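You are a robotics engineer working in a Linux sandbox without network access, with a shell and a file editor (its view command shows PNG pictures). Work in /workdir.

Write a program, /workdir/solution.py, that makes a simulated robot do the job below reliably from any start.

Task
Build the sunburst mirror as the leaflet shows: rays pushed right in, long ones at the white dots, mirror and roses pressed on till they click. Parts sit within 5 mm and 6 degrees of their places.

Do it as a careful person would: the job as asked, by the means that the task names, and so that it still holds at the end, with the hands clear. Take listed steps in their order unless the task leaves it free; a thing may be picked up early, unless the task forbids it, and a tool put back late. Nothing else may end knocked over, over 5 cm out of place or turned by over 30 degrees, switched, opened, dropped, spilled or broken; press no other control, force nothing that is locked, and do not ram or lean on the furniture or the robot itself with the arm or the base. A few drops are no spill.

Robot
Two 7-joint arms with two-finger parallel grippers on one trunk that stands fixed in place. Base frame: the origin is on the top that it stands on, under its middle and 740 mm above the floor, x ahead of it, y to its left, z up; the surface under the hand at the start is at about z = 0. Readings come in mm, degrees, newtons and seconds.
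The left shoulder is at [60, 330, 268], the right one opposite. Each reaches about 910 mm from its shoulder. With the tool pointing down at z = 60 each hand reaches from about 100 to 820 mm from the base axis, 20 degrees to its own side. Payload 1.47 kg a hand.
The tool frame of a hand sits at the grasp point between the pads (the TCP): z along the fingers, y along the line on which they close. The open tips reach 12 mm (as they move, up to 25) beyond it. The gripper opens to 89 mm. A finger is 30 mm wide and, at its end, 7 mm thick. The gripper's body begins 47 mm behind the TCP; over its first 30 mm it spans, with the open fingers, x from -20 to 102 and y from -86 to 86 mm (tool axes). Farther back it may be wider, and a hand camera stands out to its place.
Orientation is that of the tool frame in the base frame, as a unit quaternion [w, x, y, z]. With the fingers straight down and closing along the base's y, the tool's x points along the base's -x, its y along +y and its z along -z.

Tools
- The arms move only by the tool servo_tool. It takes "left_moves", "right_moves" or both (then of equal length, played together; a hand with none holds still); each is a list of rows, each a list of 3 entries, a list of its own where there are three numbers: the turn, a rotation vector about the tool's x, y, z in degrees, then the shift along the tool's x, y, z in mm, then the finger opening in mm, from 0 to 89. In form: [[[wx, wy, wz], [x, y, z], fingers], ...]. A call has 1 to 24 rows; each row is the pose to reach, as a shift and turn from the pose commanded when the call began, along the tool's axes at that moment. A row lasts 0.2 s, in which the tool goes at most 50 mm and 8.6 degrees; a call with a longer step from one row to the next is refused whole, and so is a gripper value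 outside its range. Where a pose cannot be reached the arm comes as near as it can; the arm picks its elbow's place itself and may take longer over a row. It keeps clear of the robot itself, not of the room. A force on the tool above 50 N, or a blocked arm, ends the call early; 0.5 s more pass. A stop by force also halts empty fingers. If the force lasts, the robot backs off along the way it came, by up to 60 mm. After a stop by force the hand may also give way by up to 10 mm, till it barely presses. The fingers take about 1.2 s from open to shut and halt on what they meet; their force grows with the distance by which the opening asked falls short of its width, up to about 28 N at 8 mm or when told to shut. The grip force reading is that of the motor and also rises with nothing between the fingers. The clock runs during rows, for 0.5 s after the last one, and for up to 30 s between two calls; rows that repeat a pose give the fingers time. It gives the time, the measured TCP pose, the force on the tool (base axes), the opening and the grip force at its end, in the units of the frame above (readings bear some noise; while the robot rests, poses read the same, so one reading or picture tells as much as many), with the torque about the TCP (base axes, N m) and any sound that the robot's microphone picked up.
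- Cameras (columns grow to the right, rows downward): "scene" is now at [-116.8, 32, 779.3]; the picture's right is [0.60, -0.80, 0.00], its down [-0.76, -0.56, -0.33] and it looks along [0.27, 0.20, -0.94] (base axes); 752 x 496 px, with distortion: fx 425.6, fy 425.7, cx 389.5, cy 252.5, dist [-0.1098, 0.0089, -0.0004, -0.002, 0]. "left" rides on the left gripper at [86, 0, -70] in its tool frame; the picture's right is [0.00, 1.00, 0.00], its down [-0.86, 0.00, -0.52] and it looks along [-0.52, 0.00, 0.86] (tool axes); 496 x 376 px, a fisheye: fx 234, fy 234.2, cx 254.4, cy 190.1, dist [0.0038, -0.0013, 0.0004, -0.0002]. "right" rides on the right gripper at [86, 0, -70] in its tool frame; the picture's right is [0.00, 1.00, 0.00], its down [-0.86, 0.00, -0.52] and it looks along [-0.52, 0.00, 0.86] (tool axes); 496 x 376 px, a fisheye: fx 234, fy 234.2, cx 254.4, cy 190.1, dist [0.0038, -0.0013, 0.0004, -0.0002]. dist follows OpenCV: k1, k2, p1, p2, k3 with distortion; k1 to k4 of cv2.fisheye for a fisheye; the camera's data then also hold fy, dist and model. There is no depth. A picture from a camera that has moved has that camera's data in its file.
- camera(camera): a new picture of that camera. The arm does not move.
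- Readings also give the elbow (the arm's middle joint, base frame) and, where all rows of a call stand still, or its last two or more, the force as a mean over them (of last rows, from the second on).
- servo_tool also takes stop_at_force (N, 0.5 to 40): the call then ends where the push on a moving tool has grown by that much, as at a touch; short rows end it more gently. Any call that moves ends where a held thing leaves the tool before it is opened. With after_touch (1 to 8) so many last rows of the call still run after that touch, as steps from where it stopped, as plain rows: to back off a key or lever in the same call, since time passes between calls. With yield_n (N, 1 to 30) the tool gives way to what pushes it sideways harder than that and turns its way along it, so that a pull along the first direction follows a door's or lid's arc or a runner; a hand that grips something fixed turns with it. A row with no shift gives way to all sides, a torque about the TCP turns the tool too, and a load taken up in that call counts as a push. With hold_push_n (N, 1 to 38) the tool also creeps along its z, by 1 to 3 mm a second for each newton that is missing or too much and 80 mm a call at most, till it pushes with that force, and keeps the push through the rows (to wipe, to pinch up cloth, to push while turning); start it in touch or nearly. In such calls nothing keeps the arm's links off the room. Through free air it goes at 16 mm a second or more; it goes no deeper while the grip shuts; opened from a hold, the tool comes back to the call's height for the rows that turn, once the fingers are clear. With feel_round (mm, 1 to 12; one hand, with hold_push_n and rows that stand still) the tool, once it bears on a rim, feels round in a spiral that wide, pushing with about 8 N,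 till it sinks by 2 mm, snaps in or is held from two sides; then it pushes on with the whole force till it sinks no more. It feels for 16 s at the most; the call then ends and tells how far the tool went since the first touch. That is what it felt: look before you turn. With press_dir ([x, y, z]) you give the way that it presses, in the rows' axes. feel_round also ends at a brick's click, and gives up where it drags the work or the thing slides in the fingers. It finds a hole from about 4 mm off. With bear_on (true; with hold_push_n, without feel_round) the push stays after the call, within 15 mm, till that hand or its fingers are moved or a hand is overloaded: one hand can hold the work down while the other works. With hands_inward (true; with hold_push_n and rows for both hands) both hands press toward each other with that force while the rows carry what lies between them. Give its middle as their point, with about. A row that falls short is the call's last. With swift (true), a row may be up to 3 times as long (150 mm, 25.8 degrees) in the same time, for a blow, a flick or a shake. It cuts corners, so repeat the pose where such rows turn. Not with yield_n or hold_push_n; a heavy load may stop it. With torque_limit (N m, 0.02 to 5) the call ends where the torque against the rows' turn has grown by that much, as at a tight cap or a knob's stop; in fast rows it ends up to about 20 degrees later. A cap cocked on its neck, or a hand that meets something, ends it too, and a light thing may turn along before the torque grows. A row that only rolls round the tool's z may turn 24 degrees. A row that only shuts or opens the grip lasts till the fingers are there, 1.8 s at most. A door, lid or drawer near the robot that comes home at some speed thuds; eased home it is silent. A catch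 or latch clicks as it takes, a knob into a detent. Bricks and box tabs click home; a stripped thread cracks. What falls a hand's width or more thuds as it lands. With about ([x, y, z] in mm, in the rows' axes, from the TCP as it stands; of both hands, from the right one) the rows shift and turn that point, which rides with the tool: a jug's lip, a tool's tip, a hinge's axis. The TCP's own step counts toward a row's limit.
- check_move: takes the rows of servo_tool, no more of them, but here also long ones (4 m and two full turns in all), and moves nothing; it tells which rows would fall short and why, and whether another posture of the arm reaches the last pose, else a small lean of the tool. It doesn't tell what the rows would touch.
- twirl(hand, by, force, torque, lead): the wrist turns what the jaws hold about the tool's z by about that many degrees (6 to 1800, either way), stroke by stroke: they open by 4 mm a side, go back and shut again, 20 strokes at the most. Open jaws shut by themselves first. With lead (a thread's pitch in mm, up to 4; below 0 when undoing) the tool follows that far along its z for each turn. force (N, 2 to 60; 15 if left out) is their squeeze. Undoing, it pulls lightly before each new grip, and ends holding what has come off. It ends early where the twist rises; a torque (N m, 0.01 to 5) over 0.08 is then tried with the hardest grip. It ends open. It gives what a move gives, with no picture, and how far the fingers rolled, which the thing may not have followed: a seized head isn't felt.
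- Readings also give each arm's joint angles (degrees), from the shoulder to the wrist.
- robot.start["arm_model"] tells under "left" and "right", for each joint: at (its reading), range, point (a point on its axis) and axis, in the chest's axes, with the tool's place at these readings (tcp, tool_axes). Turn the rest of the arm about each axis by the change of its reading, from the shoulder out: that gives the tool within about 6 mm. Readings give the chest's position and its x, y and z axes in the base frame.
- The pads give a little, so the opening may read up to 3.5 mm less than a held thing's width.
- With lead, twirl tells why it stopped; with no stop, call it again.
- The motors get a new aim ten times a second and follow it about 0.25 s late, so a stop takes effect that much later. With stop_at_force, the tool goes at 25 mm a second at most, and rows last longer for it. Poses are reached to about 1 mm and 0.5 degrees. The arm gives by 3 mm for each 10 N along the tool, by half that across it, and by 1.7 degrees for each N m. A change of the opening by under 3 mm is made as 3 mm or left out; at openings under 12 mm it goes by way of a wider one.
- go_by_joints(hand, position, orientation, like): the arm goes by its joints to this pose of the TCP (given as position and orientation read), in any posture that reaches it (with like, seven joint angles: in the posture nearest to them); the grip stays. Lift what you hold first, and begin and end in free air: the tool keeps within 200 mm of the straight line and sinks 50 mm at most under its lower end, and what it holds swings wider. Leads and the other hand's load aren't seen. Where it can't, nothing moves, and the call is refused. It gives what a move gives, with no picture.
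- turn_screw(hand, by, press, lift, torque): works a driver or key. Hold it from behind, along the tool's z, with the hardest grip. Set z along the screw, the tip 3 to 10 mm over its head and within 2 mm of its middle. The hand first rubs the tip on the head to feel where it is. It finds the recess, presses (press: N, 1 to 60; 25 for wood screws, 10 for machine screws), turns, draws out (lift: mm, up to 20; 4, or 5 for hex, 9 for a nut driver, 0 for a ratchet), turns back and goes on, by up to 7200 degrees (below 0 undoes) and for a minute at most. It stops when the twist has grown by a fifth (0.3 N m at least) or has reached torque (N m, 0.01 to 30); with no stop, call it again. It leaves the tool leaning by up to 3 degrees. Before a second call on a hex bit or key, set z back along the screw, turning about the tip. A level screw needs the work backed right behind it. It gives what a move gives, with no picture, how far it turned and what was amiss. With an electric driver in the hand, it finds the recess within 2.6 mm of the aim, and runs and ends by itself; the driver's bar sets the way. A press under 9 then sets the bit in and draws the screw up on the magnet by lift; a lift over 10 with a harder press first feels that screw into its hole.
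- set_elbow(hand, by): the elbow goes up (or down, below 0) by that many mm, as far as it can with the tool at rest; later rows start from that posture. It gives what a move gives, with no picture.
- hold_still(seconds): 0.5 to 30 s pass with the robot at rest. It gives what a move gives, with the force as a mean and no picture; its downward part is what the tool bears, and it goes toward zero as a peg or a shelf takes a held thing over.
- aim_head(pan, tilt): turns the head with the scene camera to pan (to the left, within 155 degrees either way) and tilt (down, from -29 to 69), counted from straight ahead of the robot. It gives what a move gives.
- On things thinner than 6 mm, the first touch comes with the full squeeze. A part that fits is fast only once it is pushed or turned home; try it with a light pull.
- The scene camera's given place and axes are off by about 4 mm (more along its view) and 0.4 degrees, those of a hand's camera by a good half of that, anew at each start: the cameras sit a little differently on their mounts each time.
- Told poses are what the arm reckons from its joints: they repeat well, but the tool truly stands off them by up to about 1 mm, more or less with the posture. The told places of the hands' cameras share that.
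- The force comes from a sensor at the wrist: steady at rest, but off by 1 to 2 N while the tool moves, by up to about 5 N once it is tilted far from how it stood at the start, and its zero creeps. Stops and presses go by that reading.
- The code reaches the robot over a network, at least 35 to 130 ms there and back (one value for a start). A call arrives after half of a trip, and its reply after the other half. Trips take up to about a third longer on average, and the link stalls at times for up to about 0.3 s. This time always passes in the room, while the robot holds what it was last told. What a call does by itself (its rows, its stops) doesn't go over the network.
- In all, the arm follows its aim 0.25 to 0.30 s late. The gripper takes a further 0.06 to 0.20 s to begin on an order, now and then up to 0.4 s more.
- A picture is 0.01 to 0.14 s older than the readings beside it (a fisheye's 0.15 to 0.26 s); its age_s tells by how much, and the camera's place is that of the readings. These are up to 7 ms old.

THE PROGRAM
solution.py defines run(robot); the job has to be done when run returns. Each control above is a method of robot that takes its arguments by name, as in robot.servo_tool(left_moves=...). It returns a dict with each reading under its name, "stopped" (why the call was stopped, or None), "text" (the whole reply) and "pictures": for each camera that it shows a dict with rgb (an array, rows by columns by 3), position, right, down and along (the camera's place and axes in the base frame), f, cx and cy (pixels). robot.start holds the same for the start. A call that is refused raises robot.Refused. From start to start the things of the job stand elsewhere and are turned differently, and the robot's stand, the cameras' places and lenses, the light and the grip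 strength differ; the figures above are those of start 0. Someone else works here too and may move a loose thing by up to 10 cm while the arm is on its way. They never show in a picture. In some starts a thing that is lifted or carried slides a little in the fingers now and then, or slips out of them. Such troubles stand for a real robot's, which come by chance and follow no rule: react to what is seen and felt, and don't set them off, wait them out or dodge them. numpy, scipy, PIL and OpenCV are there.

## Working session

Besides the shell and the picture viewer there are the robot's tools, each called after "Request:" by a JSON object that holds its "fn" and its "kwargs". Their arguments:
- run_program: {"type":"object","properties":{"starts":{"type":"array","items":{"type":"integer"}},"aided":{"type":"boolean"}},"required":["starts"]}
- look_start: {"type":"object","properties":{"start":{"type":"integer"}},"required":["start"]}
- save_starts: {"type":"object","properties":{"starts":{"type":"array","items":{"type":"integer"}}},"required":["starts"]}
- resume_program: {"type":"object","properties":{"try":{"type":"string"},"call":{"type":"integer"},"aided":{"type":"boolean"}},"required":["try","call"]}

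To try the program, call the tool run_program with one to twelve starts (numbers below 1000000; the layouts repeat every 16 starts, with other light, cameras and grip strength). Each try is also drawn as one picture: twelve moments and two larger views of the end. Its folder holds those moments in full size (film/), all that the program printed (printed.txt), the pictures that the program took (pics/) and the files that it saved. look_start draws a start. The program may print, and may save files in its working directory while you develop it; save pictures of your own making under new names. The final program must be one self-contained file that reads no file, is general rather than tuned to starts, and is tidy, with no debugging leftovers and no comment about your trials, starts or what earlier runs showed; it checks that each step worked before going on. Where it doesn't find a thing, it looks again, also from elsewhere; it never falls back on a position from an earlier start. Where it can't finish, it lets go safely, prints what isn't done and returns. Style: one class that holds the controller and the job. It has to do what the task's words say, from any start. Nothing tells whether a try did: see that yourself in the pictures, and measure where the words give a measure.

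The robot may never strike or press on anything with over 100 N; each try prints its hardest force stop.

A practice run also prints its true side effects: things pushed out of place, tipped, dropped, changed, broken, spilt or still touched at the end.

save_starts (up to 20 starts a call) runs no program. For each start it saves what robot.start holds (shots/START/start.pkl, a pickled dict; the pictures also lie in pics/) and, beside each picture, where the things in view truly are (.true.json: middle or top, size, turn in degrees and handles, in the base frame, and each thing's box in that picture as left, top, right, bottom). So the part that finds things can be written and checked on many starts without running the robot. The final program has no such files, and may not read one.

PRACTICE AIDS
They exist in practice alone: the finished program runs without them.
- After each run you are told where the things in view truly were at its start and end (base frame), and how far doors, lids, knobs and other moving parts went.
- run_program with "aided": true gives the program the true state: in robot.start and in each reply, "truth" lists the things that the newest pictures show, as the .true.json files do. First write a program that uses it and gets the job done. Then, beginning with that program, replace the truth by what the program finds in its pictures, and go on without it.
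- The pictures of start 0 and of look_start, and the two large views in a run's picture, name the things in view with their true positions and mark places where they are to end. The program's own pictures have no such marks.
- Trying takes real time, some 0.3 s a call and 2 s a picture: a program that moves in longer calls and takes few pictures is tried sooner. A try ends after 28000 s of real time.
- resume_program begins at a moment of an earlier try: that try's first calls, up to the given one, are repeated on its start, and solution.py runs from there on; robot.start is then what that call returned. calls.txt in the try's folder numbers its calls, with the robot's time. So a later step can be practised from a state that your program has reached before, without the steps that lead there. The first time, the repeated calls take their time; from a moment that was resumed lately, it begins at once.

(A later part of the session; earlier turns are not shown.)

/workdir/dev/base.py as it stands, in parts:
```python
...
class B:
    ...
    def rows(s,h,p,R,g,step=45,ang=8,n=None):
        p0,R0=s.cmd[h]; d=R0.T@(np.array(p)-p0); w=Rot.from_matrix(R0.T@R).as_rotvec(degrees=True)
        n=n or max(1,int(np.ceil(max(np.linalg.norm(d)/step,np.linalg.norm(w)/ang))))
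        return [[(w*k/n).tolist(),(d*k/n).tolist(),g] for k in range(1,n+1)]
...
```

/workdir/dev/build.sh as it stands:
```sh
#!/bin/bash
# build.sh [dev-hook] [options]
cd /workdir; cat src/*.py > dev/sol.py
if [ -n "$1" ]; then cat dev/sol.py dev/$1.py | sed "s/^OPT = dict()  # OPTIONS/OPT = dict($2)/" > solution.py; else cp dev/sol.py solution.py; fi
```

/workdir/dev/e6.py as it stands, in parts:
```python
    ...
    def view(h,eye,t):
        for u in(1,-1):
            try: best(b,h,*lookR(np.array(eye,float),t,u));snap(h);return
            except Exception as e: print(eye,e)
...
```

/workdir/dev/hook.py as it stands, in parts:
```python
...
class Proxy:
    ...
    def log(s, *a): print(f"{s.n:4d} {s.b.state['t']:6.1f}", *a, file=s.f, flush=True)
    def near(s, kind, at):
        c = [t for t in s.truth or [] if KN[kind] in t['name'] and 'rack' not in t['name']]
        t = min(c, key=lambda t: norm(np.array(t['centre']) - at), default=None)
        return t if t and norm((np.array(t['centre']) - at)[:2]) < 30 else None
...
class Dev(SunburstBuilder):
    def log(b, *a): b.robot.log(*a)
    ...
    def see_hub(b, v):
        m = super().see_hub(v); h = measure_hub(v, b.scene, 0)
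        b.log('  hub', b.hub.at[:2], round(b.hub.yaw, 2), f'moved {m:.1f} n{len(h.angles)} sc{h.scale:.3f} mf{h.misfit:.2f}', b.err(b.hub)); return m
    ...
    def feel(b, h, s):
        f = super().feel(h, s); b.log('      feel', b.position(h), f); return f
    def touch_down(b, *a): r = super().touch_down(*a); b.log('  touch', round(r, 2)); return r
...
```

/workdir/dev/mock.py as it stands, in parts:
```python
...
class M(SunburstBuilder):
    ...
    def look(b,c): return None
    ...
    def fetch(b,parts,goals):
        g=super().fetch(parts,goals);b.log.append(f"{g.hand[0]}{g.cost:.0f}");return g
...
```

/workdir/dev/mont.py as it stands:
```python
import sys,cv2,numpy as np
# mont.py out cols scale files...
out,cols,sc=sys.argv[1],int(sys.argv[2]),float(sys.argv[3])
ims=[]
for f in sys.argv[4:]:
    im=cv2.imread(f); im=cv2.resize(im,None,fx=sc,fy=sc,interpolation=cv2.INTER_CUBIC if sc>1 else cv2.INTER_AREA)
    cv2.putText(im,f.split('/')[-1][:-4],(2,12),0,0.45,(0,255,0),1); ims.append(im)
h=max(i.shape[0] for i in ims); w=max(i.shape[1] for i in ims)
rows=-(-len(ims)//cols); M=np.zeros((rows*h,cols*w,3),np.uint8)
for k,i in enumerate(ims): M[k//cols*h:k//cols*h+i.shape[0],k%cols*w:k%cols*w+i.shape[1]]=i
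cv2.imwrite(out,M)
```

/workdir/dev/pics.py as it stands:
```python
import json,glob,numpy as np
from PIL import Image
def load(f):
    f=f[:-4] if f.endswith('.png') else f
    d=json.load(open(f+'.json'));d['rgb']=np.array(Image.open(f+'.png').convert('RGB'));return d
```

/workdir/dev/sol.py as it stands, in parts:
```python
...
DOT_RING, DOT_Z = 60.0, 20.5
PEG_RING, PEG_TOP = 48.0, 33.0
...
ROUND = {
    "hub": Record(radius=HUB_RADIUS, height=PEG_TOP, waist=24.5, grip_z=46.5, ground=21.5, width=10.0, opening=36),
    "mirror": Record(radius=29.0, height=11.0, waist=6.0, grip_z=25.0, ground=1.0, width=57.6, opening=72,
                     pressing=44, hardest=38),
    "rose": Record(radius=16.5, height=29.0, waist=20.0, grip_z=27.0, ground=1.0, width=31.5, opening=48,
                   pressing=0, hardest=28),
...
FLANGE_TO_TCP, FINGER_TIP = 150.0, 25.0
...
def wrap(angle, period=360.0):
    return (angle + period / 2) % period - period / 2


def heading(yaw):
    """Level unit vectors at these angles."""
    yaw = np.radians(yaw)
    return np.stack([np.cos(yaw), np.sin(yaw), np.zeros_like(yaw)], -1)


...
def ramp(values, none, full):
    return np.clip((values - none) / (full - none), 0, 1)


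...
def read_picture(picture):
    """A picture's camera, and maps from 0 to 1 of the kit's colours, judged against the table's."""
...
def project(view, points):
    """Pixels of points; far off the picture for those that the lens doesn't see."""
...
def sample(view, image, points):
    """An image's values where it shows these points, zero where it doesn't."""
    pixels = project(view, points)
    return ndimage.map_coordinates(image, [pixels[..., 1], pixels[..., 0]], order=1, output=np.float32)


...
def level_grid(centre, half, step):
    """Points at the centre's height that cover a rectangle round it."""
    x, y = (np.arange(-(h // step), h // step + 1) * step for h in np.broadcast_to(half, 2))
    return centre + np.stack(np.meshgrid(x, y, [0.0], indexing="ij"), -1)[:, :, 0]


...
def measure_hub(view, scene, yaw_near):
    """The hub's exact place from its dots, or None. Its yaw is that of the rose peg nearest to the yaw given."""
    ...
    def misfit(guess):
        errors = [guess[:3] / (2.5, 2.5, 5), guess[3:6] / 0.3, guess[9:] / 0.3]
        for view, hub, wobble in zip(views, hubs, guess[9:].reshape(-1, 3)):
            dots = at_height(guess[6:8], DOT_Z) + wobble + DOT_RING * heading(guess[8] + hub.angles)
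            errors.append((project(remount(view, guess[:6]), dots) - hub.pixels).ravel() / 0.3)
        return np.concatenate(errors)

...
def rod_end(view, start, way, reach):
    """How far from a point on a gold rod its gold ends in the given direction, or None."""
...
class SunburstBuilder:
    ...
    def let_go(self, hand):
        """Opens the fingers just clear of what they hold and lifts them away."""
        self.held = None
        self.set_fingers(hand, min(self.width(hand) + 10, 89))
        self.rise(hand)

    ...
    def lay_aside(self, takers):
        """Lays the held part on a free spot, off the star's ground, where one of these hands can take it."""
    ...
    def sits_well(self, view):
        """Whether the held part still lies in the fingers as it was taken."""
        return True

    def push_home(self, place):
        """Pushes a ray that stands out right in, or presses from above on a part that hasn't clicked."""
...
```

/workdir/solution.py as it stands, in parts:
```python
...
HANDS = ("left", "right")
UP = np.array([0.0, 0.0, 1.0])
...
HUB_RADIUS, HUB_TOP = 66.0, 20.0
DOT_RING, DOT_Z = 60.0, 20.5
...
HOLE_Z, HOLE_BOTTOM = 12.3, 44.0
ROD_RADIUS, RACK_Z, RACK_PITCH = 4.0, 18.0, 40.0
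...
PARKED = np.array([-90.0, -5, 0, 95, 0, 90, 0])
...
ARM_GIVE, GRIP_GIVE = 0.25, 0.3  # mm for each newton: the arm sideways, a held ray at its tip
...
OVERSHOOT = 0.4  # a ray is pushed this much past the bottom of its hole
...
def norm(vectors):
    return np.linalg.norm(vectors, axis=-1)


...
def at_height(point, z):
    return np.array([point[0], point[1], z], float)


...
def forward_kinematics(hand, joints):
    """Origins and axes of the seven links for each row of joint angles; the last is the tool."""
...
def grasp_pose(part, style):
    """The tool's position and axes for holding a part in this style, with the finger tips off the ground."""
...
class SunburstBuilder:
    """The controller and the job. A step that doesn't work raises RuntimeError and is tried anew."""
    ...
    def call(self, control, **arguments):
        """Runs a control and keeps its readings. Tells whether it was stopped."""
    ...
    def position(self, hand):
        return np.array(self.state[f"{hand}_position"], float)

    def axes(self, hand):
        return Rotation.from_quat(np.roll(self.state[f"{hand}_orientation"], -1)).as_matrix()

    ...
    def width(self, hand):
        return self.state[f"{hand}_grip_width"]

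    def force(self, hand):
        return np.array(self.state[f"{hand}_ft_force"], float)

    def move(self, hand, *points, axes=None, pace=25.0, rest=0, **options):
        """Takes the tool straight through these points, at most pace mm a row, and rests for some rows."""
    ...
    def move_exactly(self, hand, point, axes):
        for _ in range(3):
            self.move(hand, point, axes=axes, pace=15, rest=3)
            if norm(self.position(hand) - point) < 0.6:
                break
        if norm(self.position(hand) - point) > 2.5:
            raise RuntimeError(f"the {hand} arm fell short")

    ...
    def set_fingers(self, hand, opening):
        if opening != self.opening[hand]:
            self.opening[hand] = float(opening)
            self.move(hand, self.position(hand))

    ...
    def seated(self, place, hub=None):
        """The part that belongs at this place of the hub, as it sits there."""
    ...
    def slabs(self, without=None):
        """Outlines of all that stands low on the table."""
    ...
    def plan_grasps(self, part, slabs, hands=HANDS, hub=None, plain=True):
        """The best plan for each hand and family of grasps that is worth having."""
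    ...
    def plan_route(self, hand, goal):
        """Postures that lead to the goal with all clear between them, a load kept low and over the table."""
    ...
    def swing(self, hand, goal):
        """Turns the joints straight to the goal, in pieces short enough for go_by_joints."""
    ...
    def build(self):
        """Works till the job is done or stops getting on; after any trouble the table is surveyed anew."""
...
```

```bash
cd /workdir && cat > dev/ed.py <<'E'
import glob
class Ed:
    def __init__(s): s.t={p:open(p).read() for p in sorted(glob.glob('/workdir/src/*.py'))+['/workdir/dev/hook.py','/workdir/dev/mock.py']}
    def find(s,a):
        c=[p for p in s.t if a in s.t[p] and 'src' in p] or [p for p in s.t if a in s.t[p]];assert len(c)==1,(a,c);return c[0]
    def rep(s,a,b,n=1):
        p=s.find(a);assert n==0 or s.t[p].count(a)==n,(a,s.t[p].count(a));s.t[p]=s.t[p].replace(a,b)
    def cut(s,a,b,new):
        p=s.find(a);t=s.t[p];assert t.count(a)==1,a;i=t.index(a);j=t.index(b,i+1) if b else len(t);s.t[p]=t[:i]+new+t[j:]
    def __enter__(s): return s
    def __exit__(s,e,*_):
        if not e:
            for p,t in s.t.items(): open(p,'w').write(t)
E
cd dev; python - <<'E'
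from ed import Ed
with Ed() as e:
    e.rep("HUB_RADIUS, HUB_TOP = 66.0, 20.0","HUB_RADIUS, HUB_TOP = 66.0, 22.5")
    e.rep("DOT_RING, DOT_Z = 60.0, 20.5","DOT_RING, DOT_Z = 60.0, 23.0")
    e.rep("SEAT_Z = 23.0\n","");e.rep("SEAT_Z","HUB_TOP")
    e.rep("width=8.0, opening=26)","width=8.0, opening=26, closing=0)",2);e.rep("opening=36)","opening=36, closing=0)");e.rep("opening=72,","opening=72, closing=0,");e.rep("opening=48,","opening=48, closing=28,")
    e.rep("pressing=0, hardest=28","pressing=0, hardest=17")
    e.rep('''        self.mounts = {}
''','''        self.aim = {hand: self.position(hand) for hand in HANDS}
        self.mounts = {}
''')
    e.rep('''        self.state.update(reply)
''','''        self.state = reply
''')
    e.rep("if self.held and self.width(self.held.hand) < 3:","if self.held and not self.grips(self.held.hand):")
    e.rep('''        return np.array(self.state[f"{hand}_ft_force"], float)
''','''        return np.array(self.state.get(f"{hand}_mean force", self.state[f"{hand}_ft_force"]), float)

    def grips(self, hand):
        return self.width(hand) > 3 and self.state[f"{hand}_grip_force"] > 3
''')
    e.rep("        start, start_axes = self.position(hand), self.axes(hand)","        start, start_axes = self.aim[hand], self.axes(hand)")
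    e.rep('''        stopped = self.call("servo_tool", **{f"{hand}_moves": rows + rows[-1:] * rest}, **options)
        if stopped and not options:
            raise RuntimeError(f"the {hand} arm was stopped")
        return stopped
''','''        return self.drive(hand, points[-1], "servo_tool", **{f"{hand}_moves": rows + rows[-1:] * rest}, **options)
''')
    e.cut("    def call(self","    def position(self",'''    def drive(self, hand, aim, control, **arguments):
        """Runs a control that takes a tool to aim and keeps its readings. Tells whether it ended at a touch."""
        self.state = getattr(self.robot, control)(**arguments)
        stopped, short = bool(self.state["stopped"]), "out of reach" in self.state["text"]
        self.aim[hand] = self.position(hand) if stopped or short else aim
        heard = [line for line in self.state["text"].splitlines() if line.startswith("heard")]
        self.clicked |= any("snap" in line or "click" in line for line in heard)
        if self.held and not self.grips(self.held.hand):
            kind, self.held = self.held.part.kind, None
            raise RuntimeError(f"a part ({kind}) slipped out of the fingers")
        if stopped and "stop_at_force" not in arguments or short and norm(self.position(hand) - aim) > 3:
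            raise RuntimeError(f"the {hand} arm did not get there")
        return stopped

''')
    e.cut("    def move_exactly","    def set_fingers",'''    def feel(self, hand, point):
        """Takes the tool gently to a point close by and gives the force on it at rest."""
        self.move(hand, point, pace=3, rest=3)
        return self.force(hand)

''')
    e.rep("            self.move(hand, self.position(hand))","            self.move(hand, self.aim[hand])")
    e.cut('''        elif self.call("go_by_joints"''',"    def view_from_above",'''        else:
            self.drive(hand, track[-1], "go_by_joints", hand=hand, position=track[-1].tolist(), like=goal.tolist(),
                       orientation=np.roll(Rotation.from_matrix(frames[-1, -1]).as_quat(), 1).tolist())

    def travel(self, hand, goal):
        """Brings an arm into a posture, after the other has made room; by a detour if a way is refused."""
        other = HANDS[hand == "left"]
        if goal is not PARKED and norm(self.position(other) - forward_kinematics(other, PARKED)[0][0, -1]) > 10:
            self.travel(other, PARKED)
        for attempt in range(5):
            try:
                for via in self.plan_route(hand, goal, direct=not attempt):
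                    self.swing(hand, via)
                return
            except self.robot.Refused:
                continue
        raise RuntimeError(f"all ways of the {hand} arm were refused")

''')
    e.rep("def drive(self, hand, aim, control, **arguments)","def drive(self, hand, aim, control, /, **arguments)")
    e.rep("def plan_route(self, hand, goal):","def plan_route(self, hand, goal, direct):")
    e.rep("            checked = set()\n","            lengths[0, 1] = lengths[1, 0] = lengths[0, 1] if direct else np.inf\n            checked = set()\n")
    e.rep('self.call("aim_head", pan=pan + 2 * offset, tilt=68)','self.robot.aim_head(pan=pan + 2 * offset, tilt=68)')
    e.rep('''            self.travel("left", PARKED)
        except RuntimeError as''','''            for hand in sorted(HANDS, key=lambda hand: self.position(hand)[2]):
                self.travel(hand, PARKED)
        except (RuntimeError, self.robot.Refused) as''')
    e.rep("            except RuntimeError as trouble:","            except (RuntimeError, self.robot.Refused) as trouble:")
    e.rep('''        self.set_fingers(hand, 0)
        if abs(self.width(hand) - shape.width) > 2.5 + 0.06 * shape.width:''','''        self.set_fingers(hand, shape.closing)
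        if not self.grips(hand) or abs(self.width(hand) - shape.width) > 2.5 + 0.06 * shape.width:''')
    e.cut("    def touch_down(self","    def insert_ray",'''    def touch_down(self, hand, expected):
        """Lowers the tool till what it holds touches, and tells how far above the expected place that is."""
        free = self.force(hand)
        for height in np.arange(2.5, -5, -0.9):
            push = (self.feel(hand, expected + height * UP) - free)[2]
            if push > 0.6:
                return self.position(hand)[2] + GRIP_GIVE * push - expected[2]
        return -np.inf

    def slide_in(self, hand, home):
        """Slides the gripped ray home, held so low that it just bears on the floor of its hole."""
        free, start, rise = self.force(hand), self.aim[hand], 0.0
        for point in np.linspace(start, home, int(norm(home - start) / 5.5) + 2)[1:]:
            push = (self.feel(hand, at_height(point, home[2] + rise)) - free)[2]
            rise += -0.6 if push < -0.35 else np.clip(push - 0.6, 0, 2) * 0.5

''')
    e.rep("self.move(hand, on_top + 55 * UP, on_top + 12 * UP, axes=axes, pace=16)","self.move(hand, on_top + 55 * UP, on_top + 10 * UP, axes=axes, pace=16, rest=4)")
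    e.rep("(error - 0.1) * UP","(error - LOW_AIM) * UP")
    e.rep('''        self.move(hand, on_top, on_top, at_height(mouth + 3 * seat.axis, on_top[2]), pace=6)
        self.move_exactly(hand, mouth, axes)''','''        self.move(hand, on_top, on_top, at_height(mouth + 3 * seat.axis, on_top[2]), mouth, pace=6, rest=4)''')
    e.rep("MOST_GAP =","LOW_AIM = 0.5  # a ray that enters high lifts the hub and shoves it away\nMOST_GAP =")
    e.rep("free, force, self.clicked = self.feel(hand, 0 * UP), np.zeros(3), False","free, force, self.clicked = self.force(hand), np.zeros(3), False")
    e.rep("self.feel(hand, at_height(ARM_GIVE","self.feel(hand, self.aim[hand] + at_height(ARM_GIVE")
    e.rep('''        self.move(hand, home + 55 * UP, home + 25 * UP, axes=axes, pace=16)
        self.move_exactly(hand, home + 15 * UP, axes)''','''        self.move(hand, home + 55 * UP, home + 14 * UP, axes=axes, pace=14, rest=4)''')
    e.rep("self.feel(hand, self.force(hand) * (ARM_GIVE","self.feel(hand, self.aim[hand] + self.force(hand) * (ARM_GIVE")
    e.rep("self.move_exactly(hand, top + 12 * UP, plan.axes)","self.move(hand, top + 12 * UP, axes=plan.axes, pace=14, rest=4)")
    e.rep("b.log('      feel', b.position(h), f)","b.log('      feel', b.position(h), b.position(h) - s, np.round(f @ b.axes(h), 2).tolist())")
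    e.rep("except RuntimeError as e:","except (RuntimeError, b.robot.Refused) as e:")
E
cd ..; cat > dev/x1.py <<'E'

def experiment(b):
    b.mounts['right'][:3] -= 2.5*np.array([0,-0.52,0.86])
    place=b.places[0];parts=[p for p in b.loose if p.kind=='long']
    goal=b.fetch(parts,b.plan_grasps(b.seated(place),b.slabs(without=b.hub),hub=b.hub));hand=goal.hand
    b.travel(hand,goal.joints);b.see_hub(b.look(hand));look=b.aim[hand]-b.hub.at
    for low,side,steps in [(0.5,0,5),(0,0,5),(1,0,5),(1.5,0,5),(2,0,5),(-0.5,0,5),(0.5,1.2,5),(0.5,-1.2,5),(0.5,2,5),(0.5,-2,5),(0.5,0,1),(1.2,0,1),(-1,0,5),(2.6,0,5)]:
        seat=b.seated(place);axes=grasp_pose(seat,goal.style)[1];v=np.cross(UP,seat.axis)
        home=seat.at-axes@b.held.at;on=home+15*seat.axis+12*v+(HUB_TOP+4-HOLE_Z)*UP
        b.move(hand,on+55*UP,on+10*UP,axes=axes,pace=16,rest=4);e=b.touch_down(hand,on)
        home=home+(e-low)*UP+side*v;on=on+(e+4)*UP;mouth=home+25*seat.axis
        b.move(hand,on,on,at_height(mouth+3*seat.axis,on[2]),mouth,pace=6,rest=4);f0=b.force(hand);o=[]
        for p in np.linspace(mouth,home,steps+1)[1:]:
            f=b.feel(hand,p)-f0;o.append(f"{b.position(hand)[2]-p[2]-low:.1f}:{f@seat.axis:.1f},{f@v:.1f},{f[2]:.1f}")
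        h1=np.array(b.robot.near('hub',b.hub.at)['centre']);h0=b.hub.at.copy()
        b.move(hand,home+(low-0.2)*UP,home+(low-0.2)*UP,mouth+(low-0.2)*UP+3*seat.axis,pace=4);b.move(hand,b.aim[hand]+60*UP,at_height(h1,0)+look);b.see_hub(b.look(hand))
        print(low,side,f"e{e:.2f}",*o,'| in',round((h0-h1)@seat.axis,1),'after',(h0-b.hub.at)@np.array([seat.axis,v]).T)
Dev.build=experiment
E
dev/build.sh hook "run='013_start11',call=136"; cat dev/x1.py >> solution.py
```

```text
(no output)
```

Request:
{"fn": "resume_program", "kwargs": {"try": "013_start11", "call": 136, "aided": true}}

```text
start 11: the program ran to its end; ended at 387 s after 92 calls; force stops 0; side effects: sb rose1 broken; sb long5 is still touched; picture: runs/014_start11/film.png
truly, at the start (base frame, mm): sunburst hub middle [242.0, -332.0, 16.0], turned -101.0 degrees; long rosebud ray middle [297.0, -567.0, 18.0], turned -54.0 degrees; long rosebud ray middle [265.0, -590.0, 18.0], turned -54.0 degrees; long rosebud ray middle [232.0, -614.0, 18.0], turned -54.0 degrees; long rosebud ray middle [200.0, -638.0, 18.0], turned -54.0 degrees; long rosebud ray middle [168.0, -661.0, 18.0], turned -54.0 degrees; long rosebud ray middle [136.0, -685.0, 18.0], turned -54.0 degrees; short pearl ray middle [247.0, -97.0, 18.0], turned 94.0 degrees; short pearl ray middle [207.0, -100.0, 18.0], turned 94.0 degrees; short pearl ray middle [168.0, -102.0, 18.0], turned 94.0 degrees; short pearl ray middle [128.0, -105.0, 18.0], turned 94.0 degrees; short pearl ray middle [88.0, -108.0, 18.0], turned 94.0 degrees; short pearl ray middle [48.0, -111.0, 18.0], turned 94.0 degrees; round gilt mirror middle [-29.0, -187.0, 6.0], turned 75.0 degrees; pink paper rose middle [81.0, -449.0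, 15.0], turned 114.0 degrees; pink paper rose middle [45.0, -572.0, 15.0], turned 2.0 degrees
truly, at the end (base frame, mm): sunburst hub middle [-119.0, -902.0, 74.0], turned -55.0 degrees; long rosebud ray middle [295.0, -567.0, 18.0], turned -54.0 degrees; long rosebud ray middle [263.0, -591.0, 18.0], turned -54.0 degrees; long rosebud ray middle [231.0, -615.0, 18.0], turned -54.0 degrees; long rosebud ray middle [199.0, -639.0, 18.0], turned -54.0 degrees; long rosebud ray middle [167.0, -662.0, 18.0], turned -54.0 degrees; long rosebud ray middle [-55.0, -784.0, 101.0], turned 62.0 degrees; short pearl ray middle [247.0, -97.0, 18.0], turned 94.0 degrees; short pearl ray middle [207.0, -100.0, 18.0], turned 94.0 degrees; short pearl ray middle [168.0, -102.0, 18.0], turned 94.0 degrees; short pearl ray middle [128.0, -105.0, 18.0], turned 94.0 degrees; short pearl ray middle [88.0, -108.0, 18.0], turned 94.0 degrees; short pearl ray middle [48.0, -111.0, 18.0], turned 94.0 degrees; round gilt mirror middle [-29.0, -187.0, 6.0], turned 75.0 degrees; pink paper rose middle [81.0, -449.0, 15.0], turned 114.0 degrees; pink paper rose middle [275.0, -804.0, 15.0], turned -32.0 degrees
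0.5 0 e0.20 -0.4:0.2,0.0,-0.0 -0.0:0.7,-0.4,0.3 -0.0:0.1,0.1,0.1 -0.3:0.4,-0.1,1.0 -0.0:0.1,-0.3,0.2 | in 2.0 after [ 3.  -0.4]
0 0 e-0.70 0.4:0.2,-0.5,-0.4 0.3:0.0,-0.3,-0.3 0.4:0.1,-0.2,-0.1 0.3:-0.1,-0.2,0.1 0.5:0.2,-0.5,0.2 | in -0.5 after [0.6 0.1]
1 0 e-0.87 -0.3:0.0,0.1,-0.1 0.1:0.3,-0.2,0.8 0.2:0.5,-0.1,0.7 0.3:0.6,0.0,1.2 0.2:1.2,0.1,2.4 | in 2.0 after [ 2.9 -0.9]
1.5 0 e-1.97 0.8:0.4,-0.6,-1.7 0.6:1.2,-0.5,-1.9 0.9:0.9,-0.6,-2.2 0.9:1.0,-0.7,-2.7 0.8:0.7,-0.4,-2.7 | in 17.9 after [20.2  0.1]
Traceback (most recent call last):
  File "solution.py", line 1623, in experiment
    b.move(hand,home+(low-0.2)*UP,home+(low-0.2)*UP,mouth+(low-0.2)*UP+3*seat.axis,pace=4);b.move(hand,b.aim[hand]+60*UP,at_height(h1,0)+look);b.see_hub(b.look(hand))
                                                                                                                                               ~~~~~~~~~^^^^^^^^^^^^^^
  File "solution.py", line 1565, in see_hub
    m = super().see_hub(v); h = measure_hub(v, b.scene, 0)
  File "solution.py", line 1106, in see_hub
    raise RuntimeError("the hub is not where it was")
RuntimeError: the hub is not where it was
calls 228 real 224 cpu 3
```

```bash
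cd /workdir/dev; python - <<'E'
from ed import Ed
with Ed() as e:
    e.cut("    def slide_in(self","    def insert_ray",'''    def grip_lightly(self, hand):
        """Takes a lying ray so lightly that it can still swivel in the fingers."""
        for _ in range(10):
            self.set_fingers(hand, 14)
            self.set_fingers(hand, self.light_opening[hand])
            force = self.state[f"{hand}_grip_force"]
            self.light_opening[hand] += np.clip(force - LIGHT_GRIP, -2, 5) / 10
            if 0.5 * LIGHT_GRIP < force < 1.6 * LIGHT_GRIP:
                break

    def slide_in(self, hand, shift):
        """Slides the ray that lies between the fingers, its tip in the hole, this much farther in."""
        self.grip_lightly(hand)
        start = self.aim[hand]
        for point in np.linspace(start, start + shift, int(norm(shift) / 5.5) + 2)[1:]:
            self.feel(hand, point)

''')
    e.rep("mouth, pace=6, rest=4)","mouth, pace=6)\n        self.feel(hand, home + (depth - ENTRY) * seat.axis)")
    e.rep("self.slide_in(hand, home - OVERSHOOT * seat.axis)","self.slide_in(hand, (ENTRY - depth - OVERSHOOT) * seat.axis + 0.7 * UP)")
    e.rep("(error - LOW_AIM) * UP","error * UP")
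    e.cut("LOW_AIM =","MOST_GAP","ENTRY = 4.5  # so far a firmly held ray goes into the funnel of its hole\nLIGHT_GRIP = 1.8  # newtons; a ray slid in with a firmer grip shoves the loose hub away\n")
    e.rep('''            self.set_fingers(hand, 0)
            self.slide_in(hand, self.position(hand) - (place.gap + OVERSHOOT) * part.axis + 0.3 * UP)''','''            self.slide_in(hand, -(place.gap + OVERSHOOT) * part.axis)''')
    e.rep("        self.mounts = {}\n","        self.light_opening = dict.fromkeys(HANDS, 2 * ROD_RADIUS)\n        self.mounts = {}\n")
    e.rep("    def touch_down(b, *a)","""    def set_fingers(b, h, g):
        super().set_fingers(h, g)
        if 0 < g < 11 or g == 28: b.log('      grip', round(g, 2), b.width(h), b.state[h + '_grip_force'])
    def touch_down(b, *a)""")
E
cd ..; dev/build.sh hook "run='013_start11',call=136,upto=4,troubles=0"; cat >> solution.py <<'E'
PATIENCE=4
def bb(b):
    b.mounts['right'][:3] -= 2.5*np.array([0,-0.52,0.86]);SunburstBuilder.build(b)
Dev.build=bb
E
```

```text
(no output)
```

Request:
{"fn": "resume_program", "kwargs": {"try": "013_start11", "call": 136, "aided": true}}

```text
start 11: the program ran to its end; ended at 413 s after 107 calls; force stops 0; side effects: sb rose1 broken; picture: runs/015_start11/film.png
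truly, at the start (base frame, mm): sunburst hub middle [242.0, -332.0, 16.0], turned -101.0 degrees; long rosebud ray middle [297.0, -567.0, 18.0], turned -54.0 degrees; long rosebud ray middle [265.0, -590.0, 18.0], turned -54.0 degrees; long rosebud ray middle [232.0, -614.0, 18.0], turned -54.0 degrees; long rosebud ray middle [200.0, -638.0, 18.0], turned -54.0 degrees; long rosebud ray middle [168.0, -661.0, 18.0], turned -54.0 degrees; long rosebud ray middle [136.0, -685.0, 18.0], turned -54.0 degrees; short pearl ray middle [247.0, -97.0, 18.0], turned 94.0 degrees; short pearl ray middle [207.0, -100.0, 18.0], turned 94.0 degrees; short pearl ray middle [168.0, -102.0, 18.0], turned 94.0 degrees; short pearl ray middle [128.0, -105.0, 18.0], turned 94.0 degrees; short pearl ray middle [88.0, -108.0, 18.0], turned 94.0 degrees; short pearl ray middle [48.0, -111.0, 18.0], turned 94.0 degrees; round gilt mirror middle [-29.0, -187.0, 6.0], turned 75.0 degrees; pink paper rose middle [81.0, -449.0, 15.0], turned 114.0 degrees; pink paper rose middle [45.0, -572.0, 15.0], turned 2.0 degrees
truly, at the end (base frame, mm): sunburst hub middle [-60.0, -798.0, 16.0], turned -59.0 degrees; long rosebud ray middle [294.0, -569.0, 18.0], turned -54.0 degrees; long rosebud ray middle [262.0, -593.0, 18.0], turned -54.0 degrees; long rosebud ray middle [-100.0, -816.0, 27.0], turned -179.0 degrees; long rosebud ray middle [-185.0, -801.0, 11.0], turned -178.0 degrees; long rosebud ray middle [-123.0, -691.0, 11.0], turned 120.0 degrees; long rosebud ray middle [2.0, -689.0, 11.0], turned 60.0 degrees; short pearl ray middle [247.0, -97.0, 18.0], turned 94.0 degrees; short pearl ray middle [207.0, -100.0, 18.0], turned 94.0 degrees; short pearl ray middle [168.0, -102.0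, 18.0], turned 94.0 degrees; short pearl ray middle [128.0, -105.0, 18.0], turned 94.0 degrees; short pearl ray middle [88.0, -108.0, 18.0], turned 94.0 degrees; short pearl ray middle [48.0, -111.0, 18.0], turned 94.0 degrees; round gilt mirror middle [-29.0, -187.0, 6.0], turned 75.0 degrees; pink paper rose middle [81.0, -449.0, 15.0], turned 114.0 degrees; pink paper rose middle [275.0, -804.0, 15.0], turned -32.0 degrees
Not fitted: long at 180 degrees, long at 240 degrees, long at 300 degrees, short at 30 degrees, short at 90 degrees, short at 150 degrees, short at 210 degrees, short at 270 degrees, short at 330 degrees, mirror at 0 degrees, rose at 0 degrees, rose at 120 degrees, rose at 240 degrees.
calls 243 real 205 cpu 4
```

```bash
cd /workdir && cut -c1-4,12-150 runs/015_start11/log.txt | sed 's/feel \[[^]]*\]/feel/; s/  */ /g' | head -130
```

```text
 136 FIT long 0
 136 take long right [ 137.1 -687. 15. ] [0, 0, 10, 0] 27
 140 part long [ 134.9 -685.9 18. ] moved 3.9 mf-0.1 err [-1.1 -0.9] 0.7 z18.0 tilt0
 145 inhand long [-0.4 -0.1 -0.3] tilt 2 w 8.0 27.7
 148 hub [ -59.5 -797.7] 60.04 moved 1.8 n5 sc1.001 mf0.08 err [-0.5 -1.7] 0.0 z16.0 tilt0
 148 sits long 0 True [82.4 0. 17.2] [0. 0. 0.]
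 150 feel [-0.2 0.5 0.2] [0.24, -0.38, 0.18]
 151 feel [-0.4 0.5 0.1] [0.03, -0.45, -0.02]
 152 feel [-0.3 0.4 -0.1] [0.17, -0.42, -0.08]
 153 feel [-0.3 0.3 0.1] [0.12, -0.38, -0.53]
 153 touch 0.14
 155 feel [-0.1 0.3 0.3] [0.05, -0.74, -0.08]
 157 grip 8.0 8.0 1.1
 158 feel [-0.4 0.4 -0.1] [0.12, -0.64, 0.18]
 159 feel [-0.5 0.5 -0.1] [0.03, -0.36, 0.01]
 160 feel [-0.7 0.5 0.6] [0.09, -0.33, 0.31]
 161 feel [-0.1 0.3 0.1] [-0.06, -0.65, 0.0]
 166 hub [ -60.4 -797.2] 60.23 moved 1.3 n6 sc1.000 mf0.19 err [-0.4 -0.2] 0.2 z16.0 tilt0
 166 inspect l0:-0.4(0.0,11)
 166 FIT long 60
 166 take long right [ 167.4 -660.9 15. ] [0, 0, 0, 0] 15
 169 part long [ 166.4 -662.7 18. ] moved 3.7 mf1.2 err [-0.6 -0.7] 0.4 z18.0 tilt0
 174 inhand long [ 0.1 -1.2 0.1] tilt 0 w 8.0 28.1
 177 hub [ -59.9 -797.8] 60.25 moved 0.9 n5 sc1.002 mf0.10 err [ 0.1 -0.8] 0.3 z16.0 tilt0
 177 sits long 0 True [81.5 -0. 17.4] [0. 0. 0.]
 179 feel [-1.2 -0.2 -0.3] [0.59, -0.22, -0.09]
 180 feel [-1.2 -0.2 0.6] [0.59, -0.18, -0.09]
 181 feel [-1.2 -0.4 0.4] [0.63, -0.22, 0.0]
 182 feel [-1.3 -0.3 0.3] [0.55, -0.07, -0.39]
 183 feel [-1.3 -0.4 0.9] [0.52, 0.03, -1.8]
 183 touch 0.33
 185 feel [-0.8 -0. -0. ] [0.32, -0.4, -0.06]
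 187 grip 7.93 8.0 1.8
 188 feel [-0.4 0.1 -0.4] [0.59, -0.04, -0.03]
 189 feel [-0.4 -0.1 -0.4] [0.63, -0.05, 0.22]
 190 feel [-1. -0.4 -0. ] [0.61, -0.2, 0.14]
 191 feel [-0.5 -0.6 0.7] [0.32, 0.04, 0.27]
 196 hub [ -61.2 -798.6] 61.14 moved 2.6 n6 sc0.998 mf0.50 err [-1.2 -0.6] 0.1 z16.0 tilt0
 196 inspect l0:0.2(0.9,11) l60:-0.3(0.5,11)
 196 FIT long 120
 196 take long right [ 199.4 -636.9 15. ] [0, 0, 0, 0] 13
 200 part long [ 198.3 -639.4 18. ] moved 4.2 mf1.9 err [ 0.3 -0.4] 0.5 z18.0 tilt0
 205 inhand long [ 0. -0.9 0.5] tilt 0 w 8.0 27.9
 208 hub [ -60.4 -798.6] 61.11 moved 0.8 n5 sc1.001 mf0.11 err [-0.4 -0.6] 0.1 z16.0 tilt0
 208 sits long 0 True [81.7 -0. 16.7] [0. 0. 0.]
 210 feel [ 0. -0.4 0.1] [0.27, 0.44, 0.26]
 211 feel [ 0. -0.2 0.1] [0.22, 0.48, 0.17]
 212 feel [ 0.1 -0.4 0.1] [0.11, 0.29, -0.19]
 213 feel [ 0.1 -0.4 0.7] [0.17, 0.05, -1.55]
 213 touch 0.99
 215 feel [ 0.4 -0.5 0. ] [0.21, 0.39, 0.23]
 217 grip 7.93 8.0 1.0
 218 feel [-0. -0.3 0. ] [0.06, 0.3, -0.43]
 219 feel [-0.7 -0.2 -0.3] [0.15, 0.33, 0.05]
 220 feel [ 0.1 -0.3 0.6] [0.24, 0.37, 0.05]
 221 feel [-0.3 0.1 0.1] [0.22, 0.37, 0.0]
 226 hub [ -60.6 -799.3] 1.21 moved 69.7 n6 sc1.000 mf0.32 err [-0.6 -1.3] -59.8 z16.0 tilt0
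 226 inspect l0:0.2 l60:-0.3(0.9,11) l120:1.0(0.5,11)
 226 FIT long 180
 226 take long right [ 231.6 -612.7 15. ] [0, 0, 0, 0] 14
 230 part long [ 229.8 -615.9 18. ] moved 5.2 mf1.7 err [-0.2 0.1] 0.5 z18.0 tilt0
 235 inhand long [-0.1 -0.5 1. ] tilt 1 w 8.0 27.6
 238 hub [ -60.1 -798.9] 61.06 moved 69.5 n5 sc1.003 mf0.13 err [-0.1 -0.9] 0.1 z16.0 tilt0
 238 TROUBLE the hub has moved
 239 !! servo_tool stopped in row 15 (right hand): the force on the tool changed by as much as was asked; the commanded pose now []
```

```bash
cd /workdir && cat > dev/t_peg.py <<'E'
import sys,time,pickle;sys.path.insert(0,'/workdir/dev')
from sol import *
from pics import *
np.set_printoptions(precision=2,suppress=True,linewidth=200)
W=pickle.load(open('/workdir/dev/worlds.pkl','rb'))
for r,s,names in (('015_start11',11,' '.join(f.split('/')[-1] for f in sorted(glob.glob('/workdir/runs/015_start11/pics/*right.png')))),('002_start3',3,'003_left'),('009_start5',5,'011_left 046_left 081_left 108_left')):
  t,l,_,_=W[s];sc=Record(table=t,leaflet=l)
  for n in names.split():
    v=read_picture(load(f'/workdir/runs/{r}/pics/{n}'));h=measure_hub(v,sc,60)
    if h:
        pegs = h.at + PEG_RING * heading(h.yaw + np.arange(0, 360, 60)) + (PEG_TOP - 2) * UP
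        P=pegs[:, None, None] + level_grid(np.zeros(3), 2, 1.0)
        print(n,round(h.yaw),*[sample(v,im,P).mean((1,2)) for im in (v.light,v.yellow,v.rose)])
E
python dev/t_peg.py; ls runs/015_start11/pics/*.png | tail -4; python dev/mont.py /tmp/m.png 2 1.5 $(ls runs/015_start11/pics/*right.png | tail -3 | sed -n '1p;3p')
```

```text
178_right.png 60 [ 0.25 -0.59 -0.25 -0.45 -0.03 -0.17] [0.81 0.06 0.29 0.08 0.27 0.07] [0. 0. 0. 0. 0. 0.]
198_right.png 60 [-0.01 -0.57 -0.13 -0.33 -0.02 -0.47] [0.26 0.09 0.27 0.09 0.23 0.08] [0. 0. 0. 0. 0. 0.]
210_right.png 60 [-0.07  0.49 -0.08 -0.51  0.02 -0.26] [0.28 0.58 0.31 0.08 0.23 0.06] [0. 0. 0. 0. 0. 0.]
231_right.png 61 [-0.03 -0.37 -0.04 -0.37 -0.02 -0.25] [0.2  0.07 0.25 0.07 0.18 0.07] [0. 0. 0. 0. 0. 0.]
244_right.png 61 [ 0.09 -0.55  0.35 -0.54  0.06 -0.34] [0.3  0.08 0.88 0.09 0.27 0.07] [0. 0. 0. 0. 0. 0.]
264_right.png 1 [-0.06 -0.18 -0.24 -0.04 -0.24 -0.07] [0.05 0.17 0.06 0.2  0.07 0.18] [0. 0. 0. 0. 0. 0.]
277_right.png 61 [ 0.05 -0.55  0.35 -0.54  0.04 -0.34] [0.29 0.08 0.84 0.09 0.27 0.07] [0. 0. 0. 0. 0. 0.]
003_left 73 [-0.12 -0.42 -0.02 -0.54  0.03 -0.59] [0.31 0.08 0.26 0.09 0.32 0.1 ] [0. 0. 0. 0. 0. 0.]
011_left 39 [-0.3  -0.48 -0.29 -0.32  0.17 -0.9 ] [0.26 0.08 0.25 0.45 0.1  0.12] [0.   0.   0.   0.02 0.   0.  ]
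046_left 39 [-0.08 -0.54 -0.81 -0.25 -0.19 -0.45] [ 0.16  0.04 -0.03  0.05  0.24  0.07] [0.   0.23 1.   0.   0.   0.  ]
081_left 41 [-1.08 -1.33 -1.15 -0.38 -0.32 -0.69] [ 0.02 -0.01 -0.02  0.06  0.2   0.09] [0. 1. 0. 0. 0. 0.]
108_left 39 [-1.    0.08 -0.51 -0.39 -1.54 -0.73] [ 0.01  0.06  0.22  0.06 -0.01  0.09] [1. 0. 0. 0. 1. 0.]
runs/015_start11/pics/244_right.png
runs/015_start11/pics/264_right.png
runs/015_start11/pics/268_right.png
runs/015_start11/pics/277_right.png
```

View /tmp/m.png

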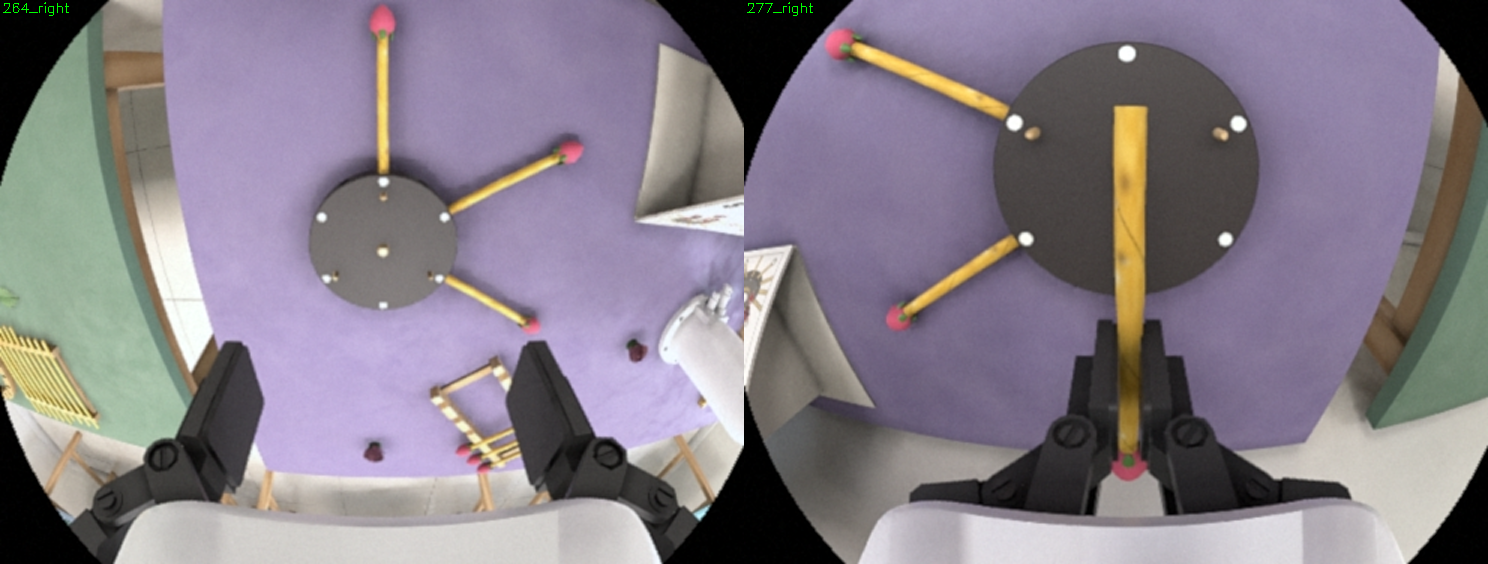

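```bash
cd /workdir/dev; python - <<'E'
from ed import Ed
with Ed() as e:
    e.cut("                at, yaw = np.array([centre.real","            angles, dots = angles[misfit",'''                yaw = yaw_near + wrap(np.angle(spoke, deg=True) - yaw_near, 60)
                return Record(kind="hub", at=np.array([centre.real, centre.imag, 0]), yaw=yaw, pixels=project(view, dots),
                              angles=angles + np.angle(spoke, deg=True) - yaw, scale=abs(spoke) / DOT_RING, misfit=misfit.max())
''')
    e.rep("Its yaw is that of the rose peg nearest to the yaw given.","Its yaw is that of the dot nearest to the yaw given.")
    e.rep("def remount(",'''def pegs_lie_between(view, hub):
    """Whether the rose pegs stand at the other three dots than the hub's yaw says."""
    pegs = hub.at + PEG_RING * heading(hub.yaw + np.arange(0, 360, 60)) + (PEG_TOP - 2) * UP
    wood = np.maximum(ramp(view.yellow, 0, 0.3), view.rose)
    seen = sample(view, wood, pegs[:, None, None] + level_grid(np.zeros(3), 2, 1.0)).mean((1, 2))
    return np.median(seen[1::2]) > np.median(seen[::2]) + 0.15


def remount(''')
    e.rep('''        moved = norm(hub.at - self.hub.at) +''','''        if not self.held and pegs_lie_between(view, hub):
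            hub.yaw += 60
        moved = norm(hub.at - self.hub.at) +''')
    e.rep('''            self.see_hub(view)
            for place in self.places:''','''            if self.see_hub(view) > 5:
                places = places + [place for place in self.places if place.filled]
            for place in self.places:''')
    e.cut("    def sits_well(self","    def push_home(self",'''    def sits_well(self, view):
        """Notes how far the held part has slid in the fingers, and tells whether it can be fitted so."""
        held, axes = self.held, self.axes(self.held.hand)
        if held.part.kind in ROUND:
            return True
        way = 1 if held.style.spin else -1
        ray = Record(kind=held.part.kind, at=self.position(held.hand) + axes @ held.at, axis=way * axes[:, 0])
        slid = head_shift(view, ray) if held.style.spin else tip_shift(view, ray)
        if slid is not None:
            held.at[0] += way * slid
        return slid is not None and abs(slid) < 12

''')
    e.rep("def head_shift(",'''def tip_shift(view, part):
    """How much farther along its axis the ray's tip is seen than it should be, or None."""
    end = rod_end(view, part.at + 20 * part.axis, -part.axis, 44)
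    return None if end is None else 20 - end


def head_shift(''')
    e.cut("    to_tip, shift = (rod_end","    lies = []",'''    shifts = (tip_shift(view, seen), head_shift(view, seen)) if seen else [None]
    if None in shifts:
        return None
    ends = seen.at + shifts[0] * seen.axis, seen.at + (ray.head_at + shifts[1]) * seen.axis
''')
    e.rep("            if self.held:\n                hand = self.held.hand\n                self.move(hand, at_height(self.position(hand), FINGER_TIP), pace=5, stop_at_force=5)\n                self.let_go(hand)\n","")
    e.rep('''                self.lay_aside(HANDS)
''','''                try:
                    self.lay_aside(HANDS)
                except RuntimeError:
                    if self.held:
                        self.move(hand, at_height(self.position(hand), FINGER_TIP), pace=5, stop_at_force=5)
                    self.let_go(hand)
''')
E
cd ..; dev/build.sh hook "troubles=3"
```

```text
(no output)
```

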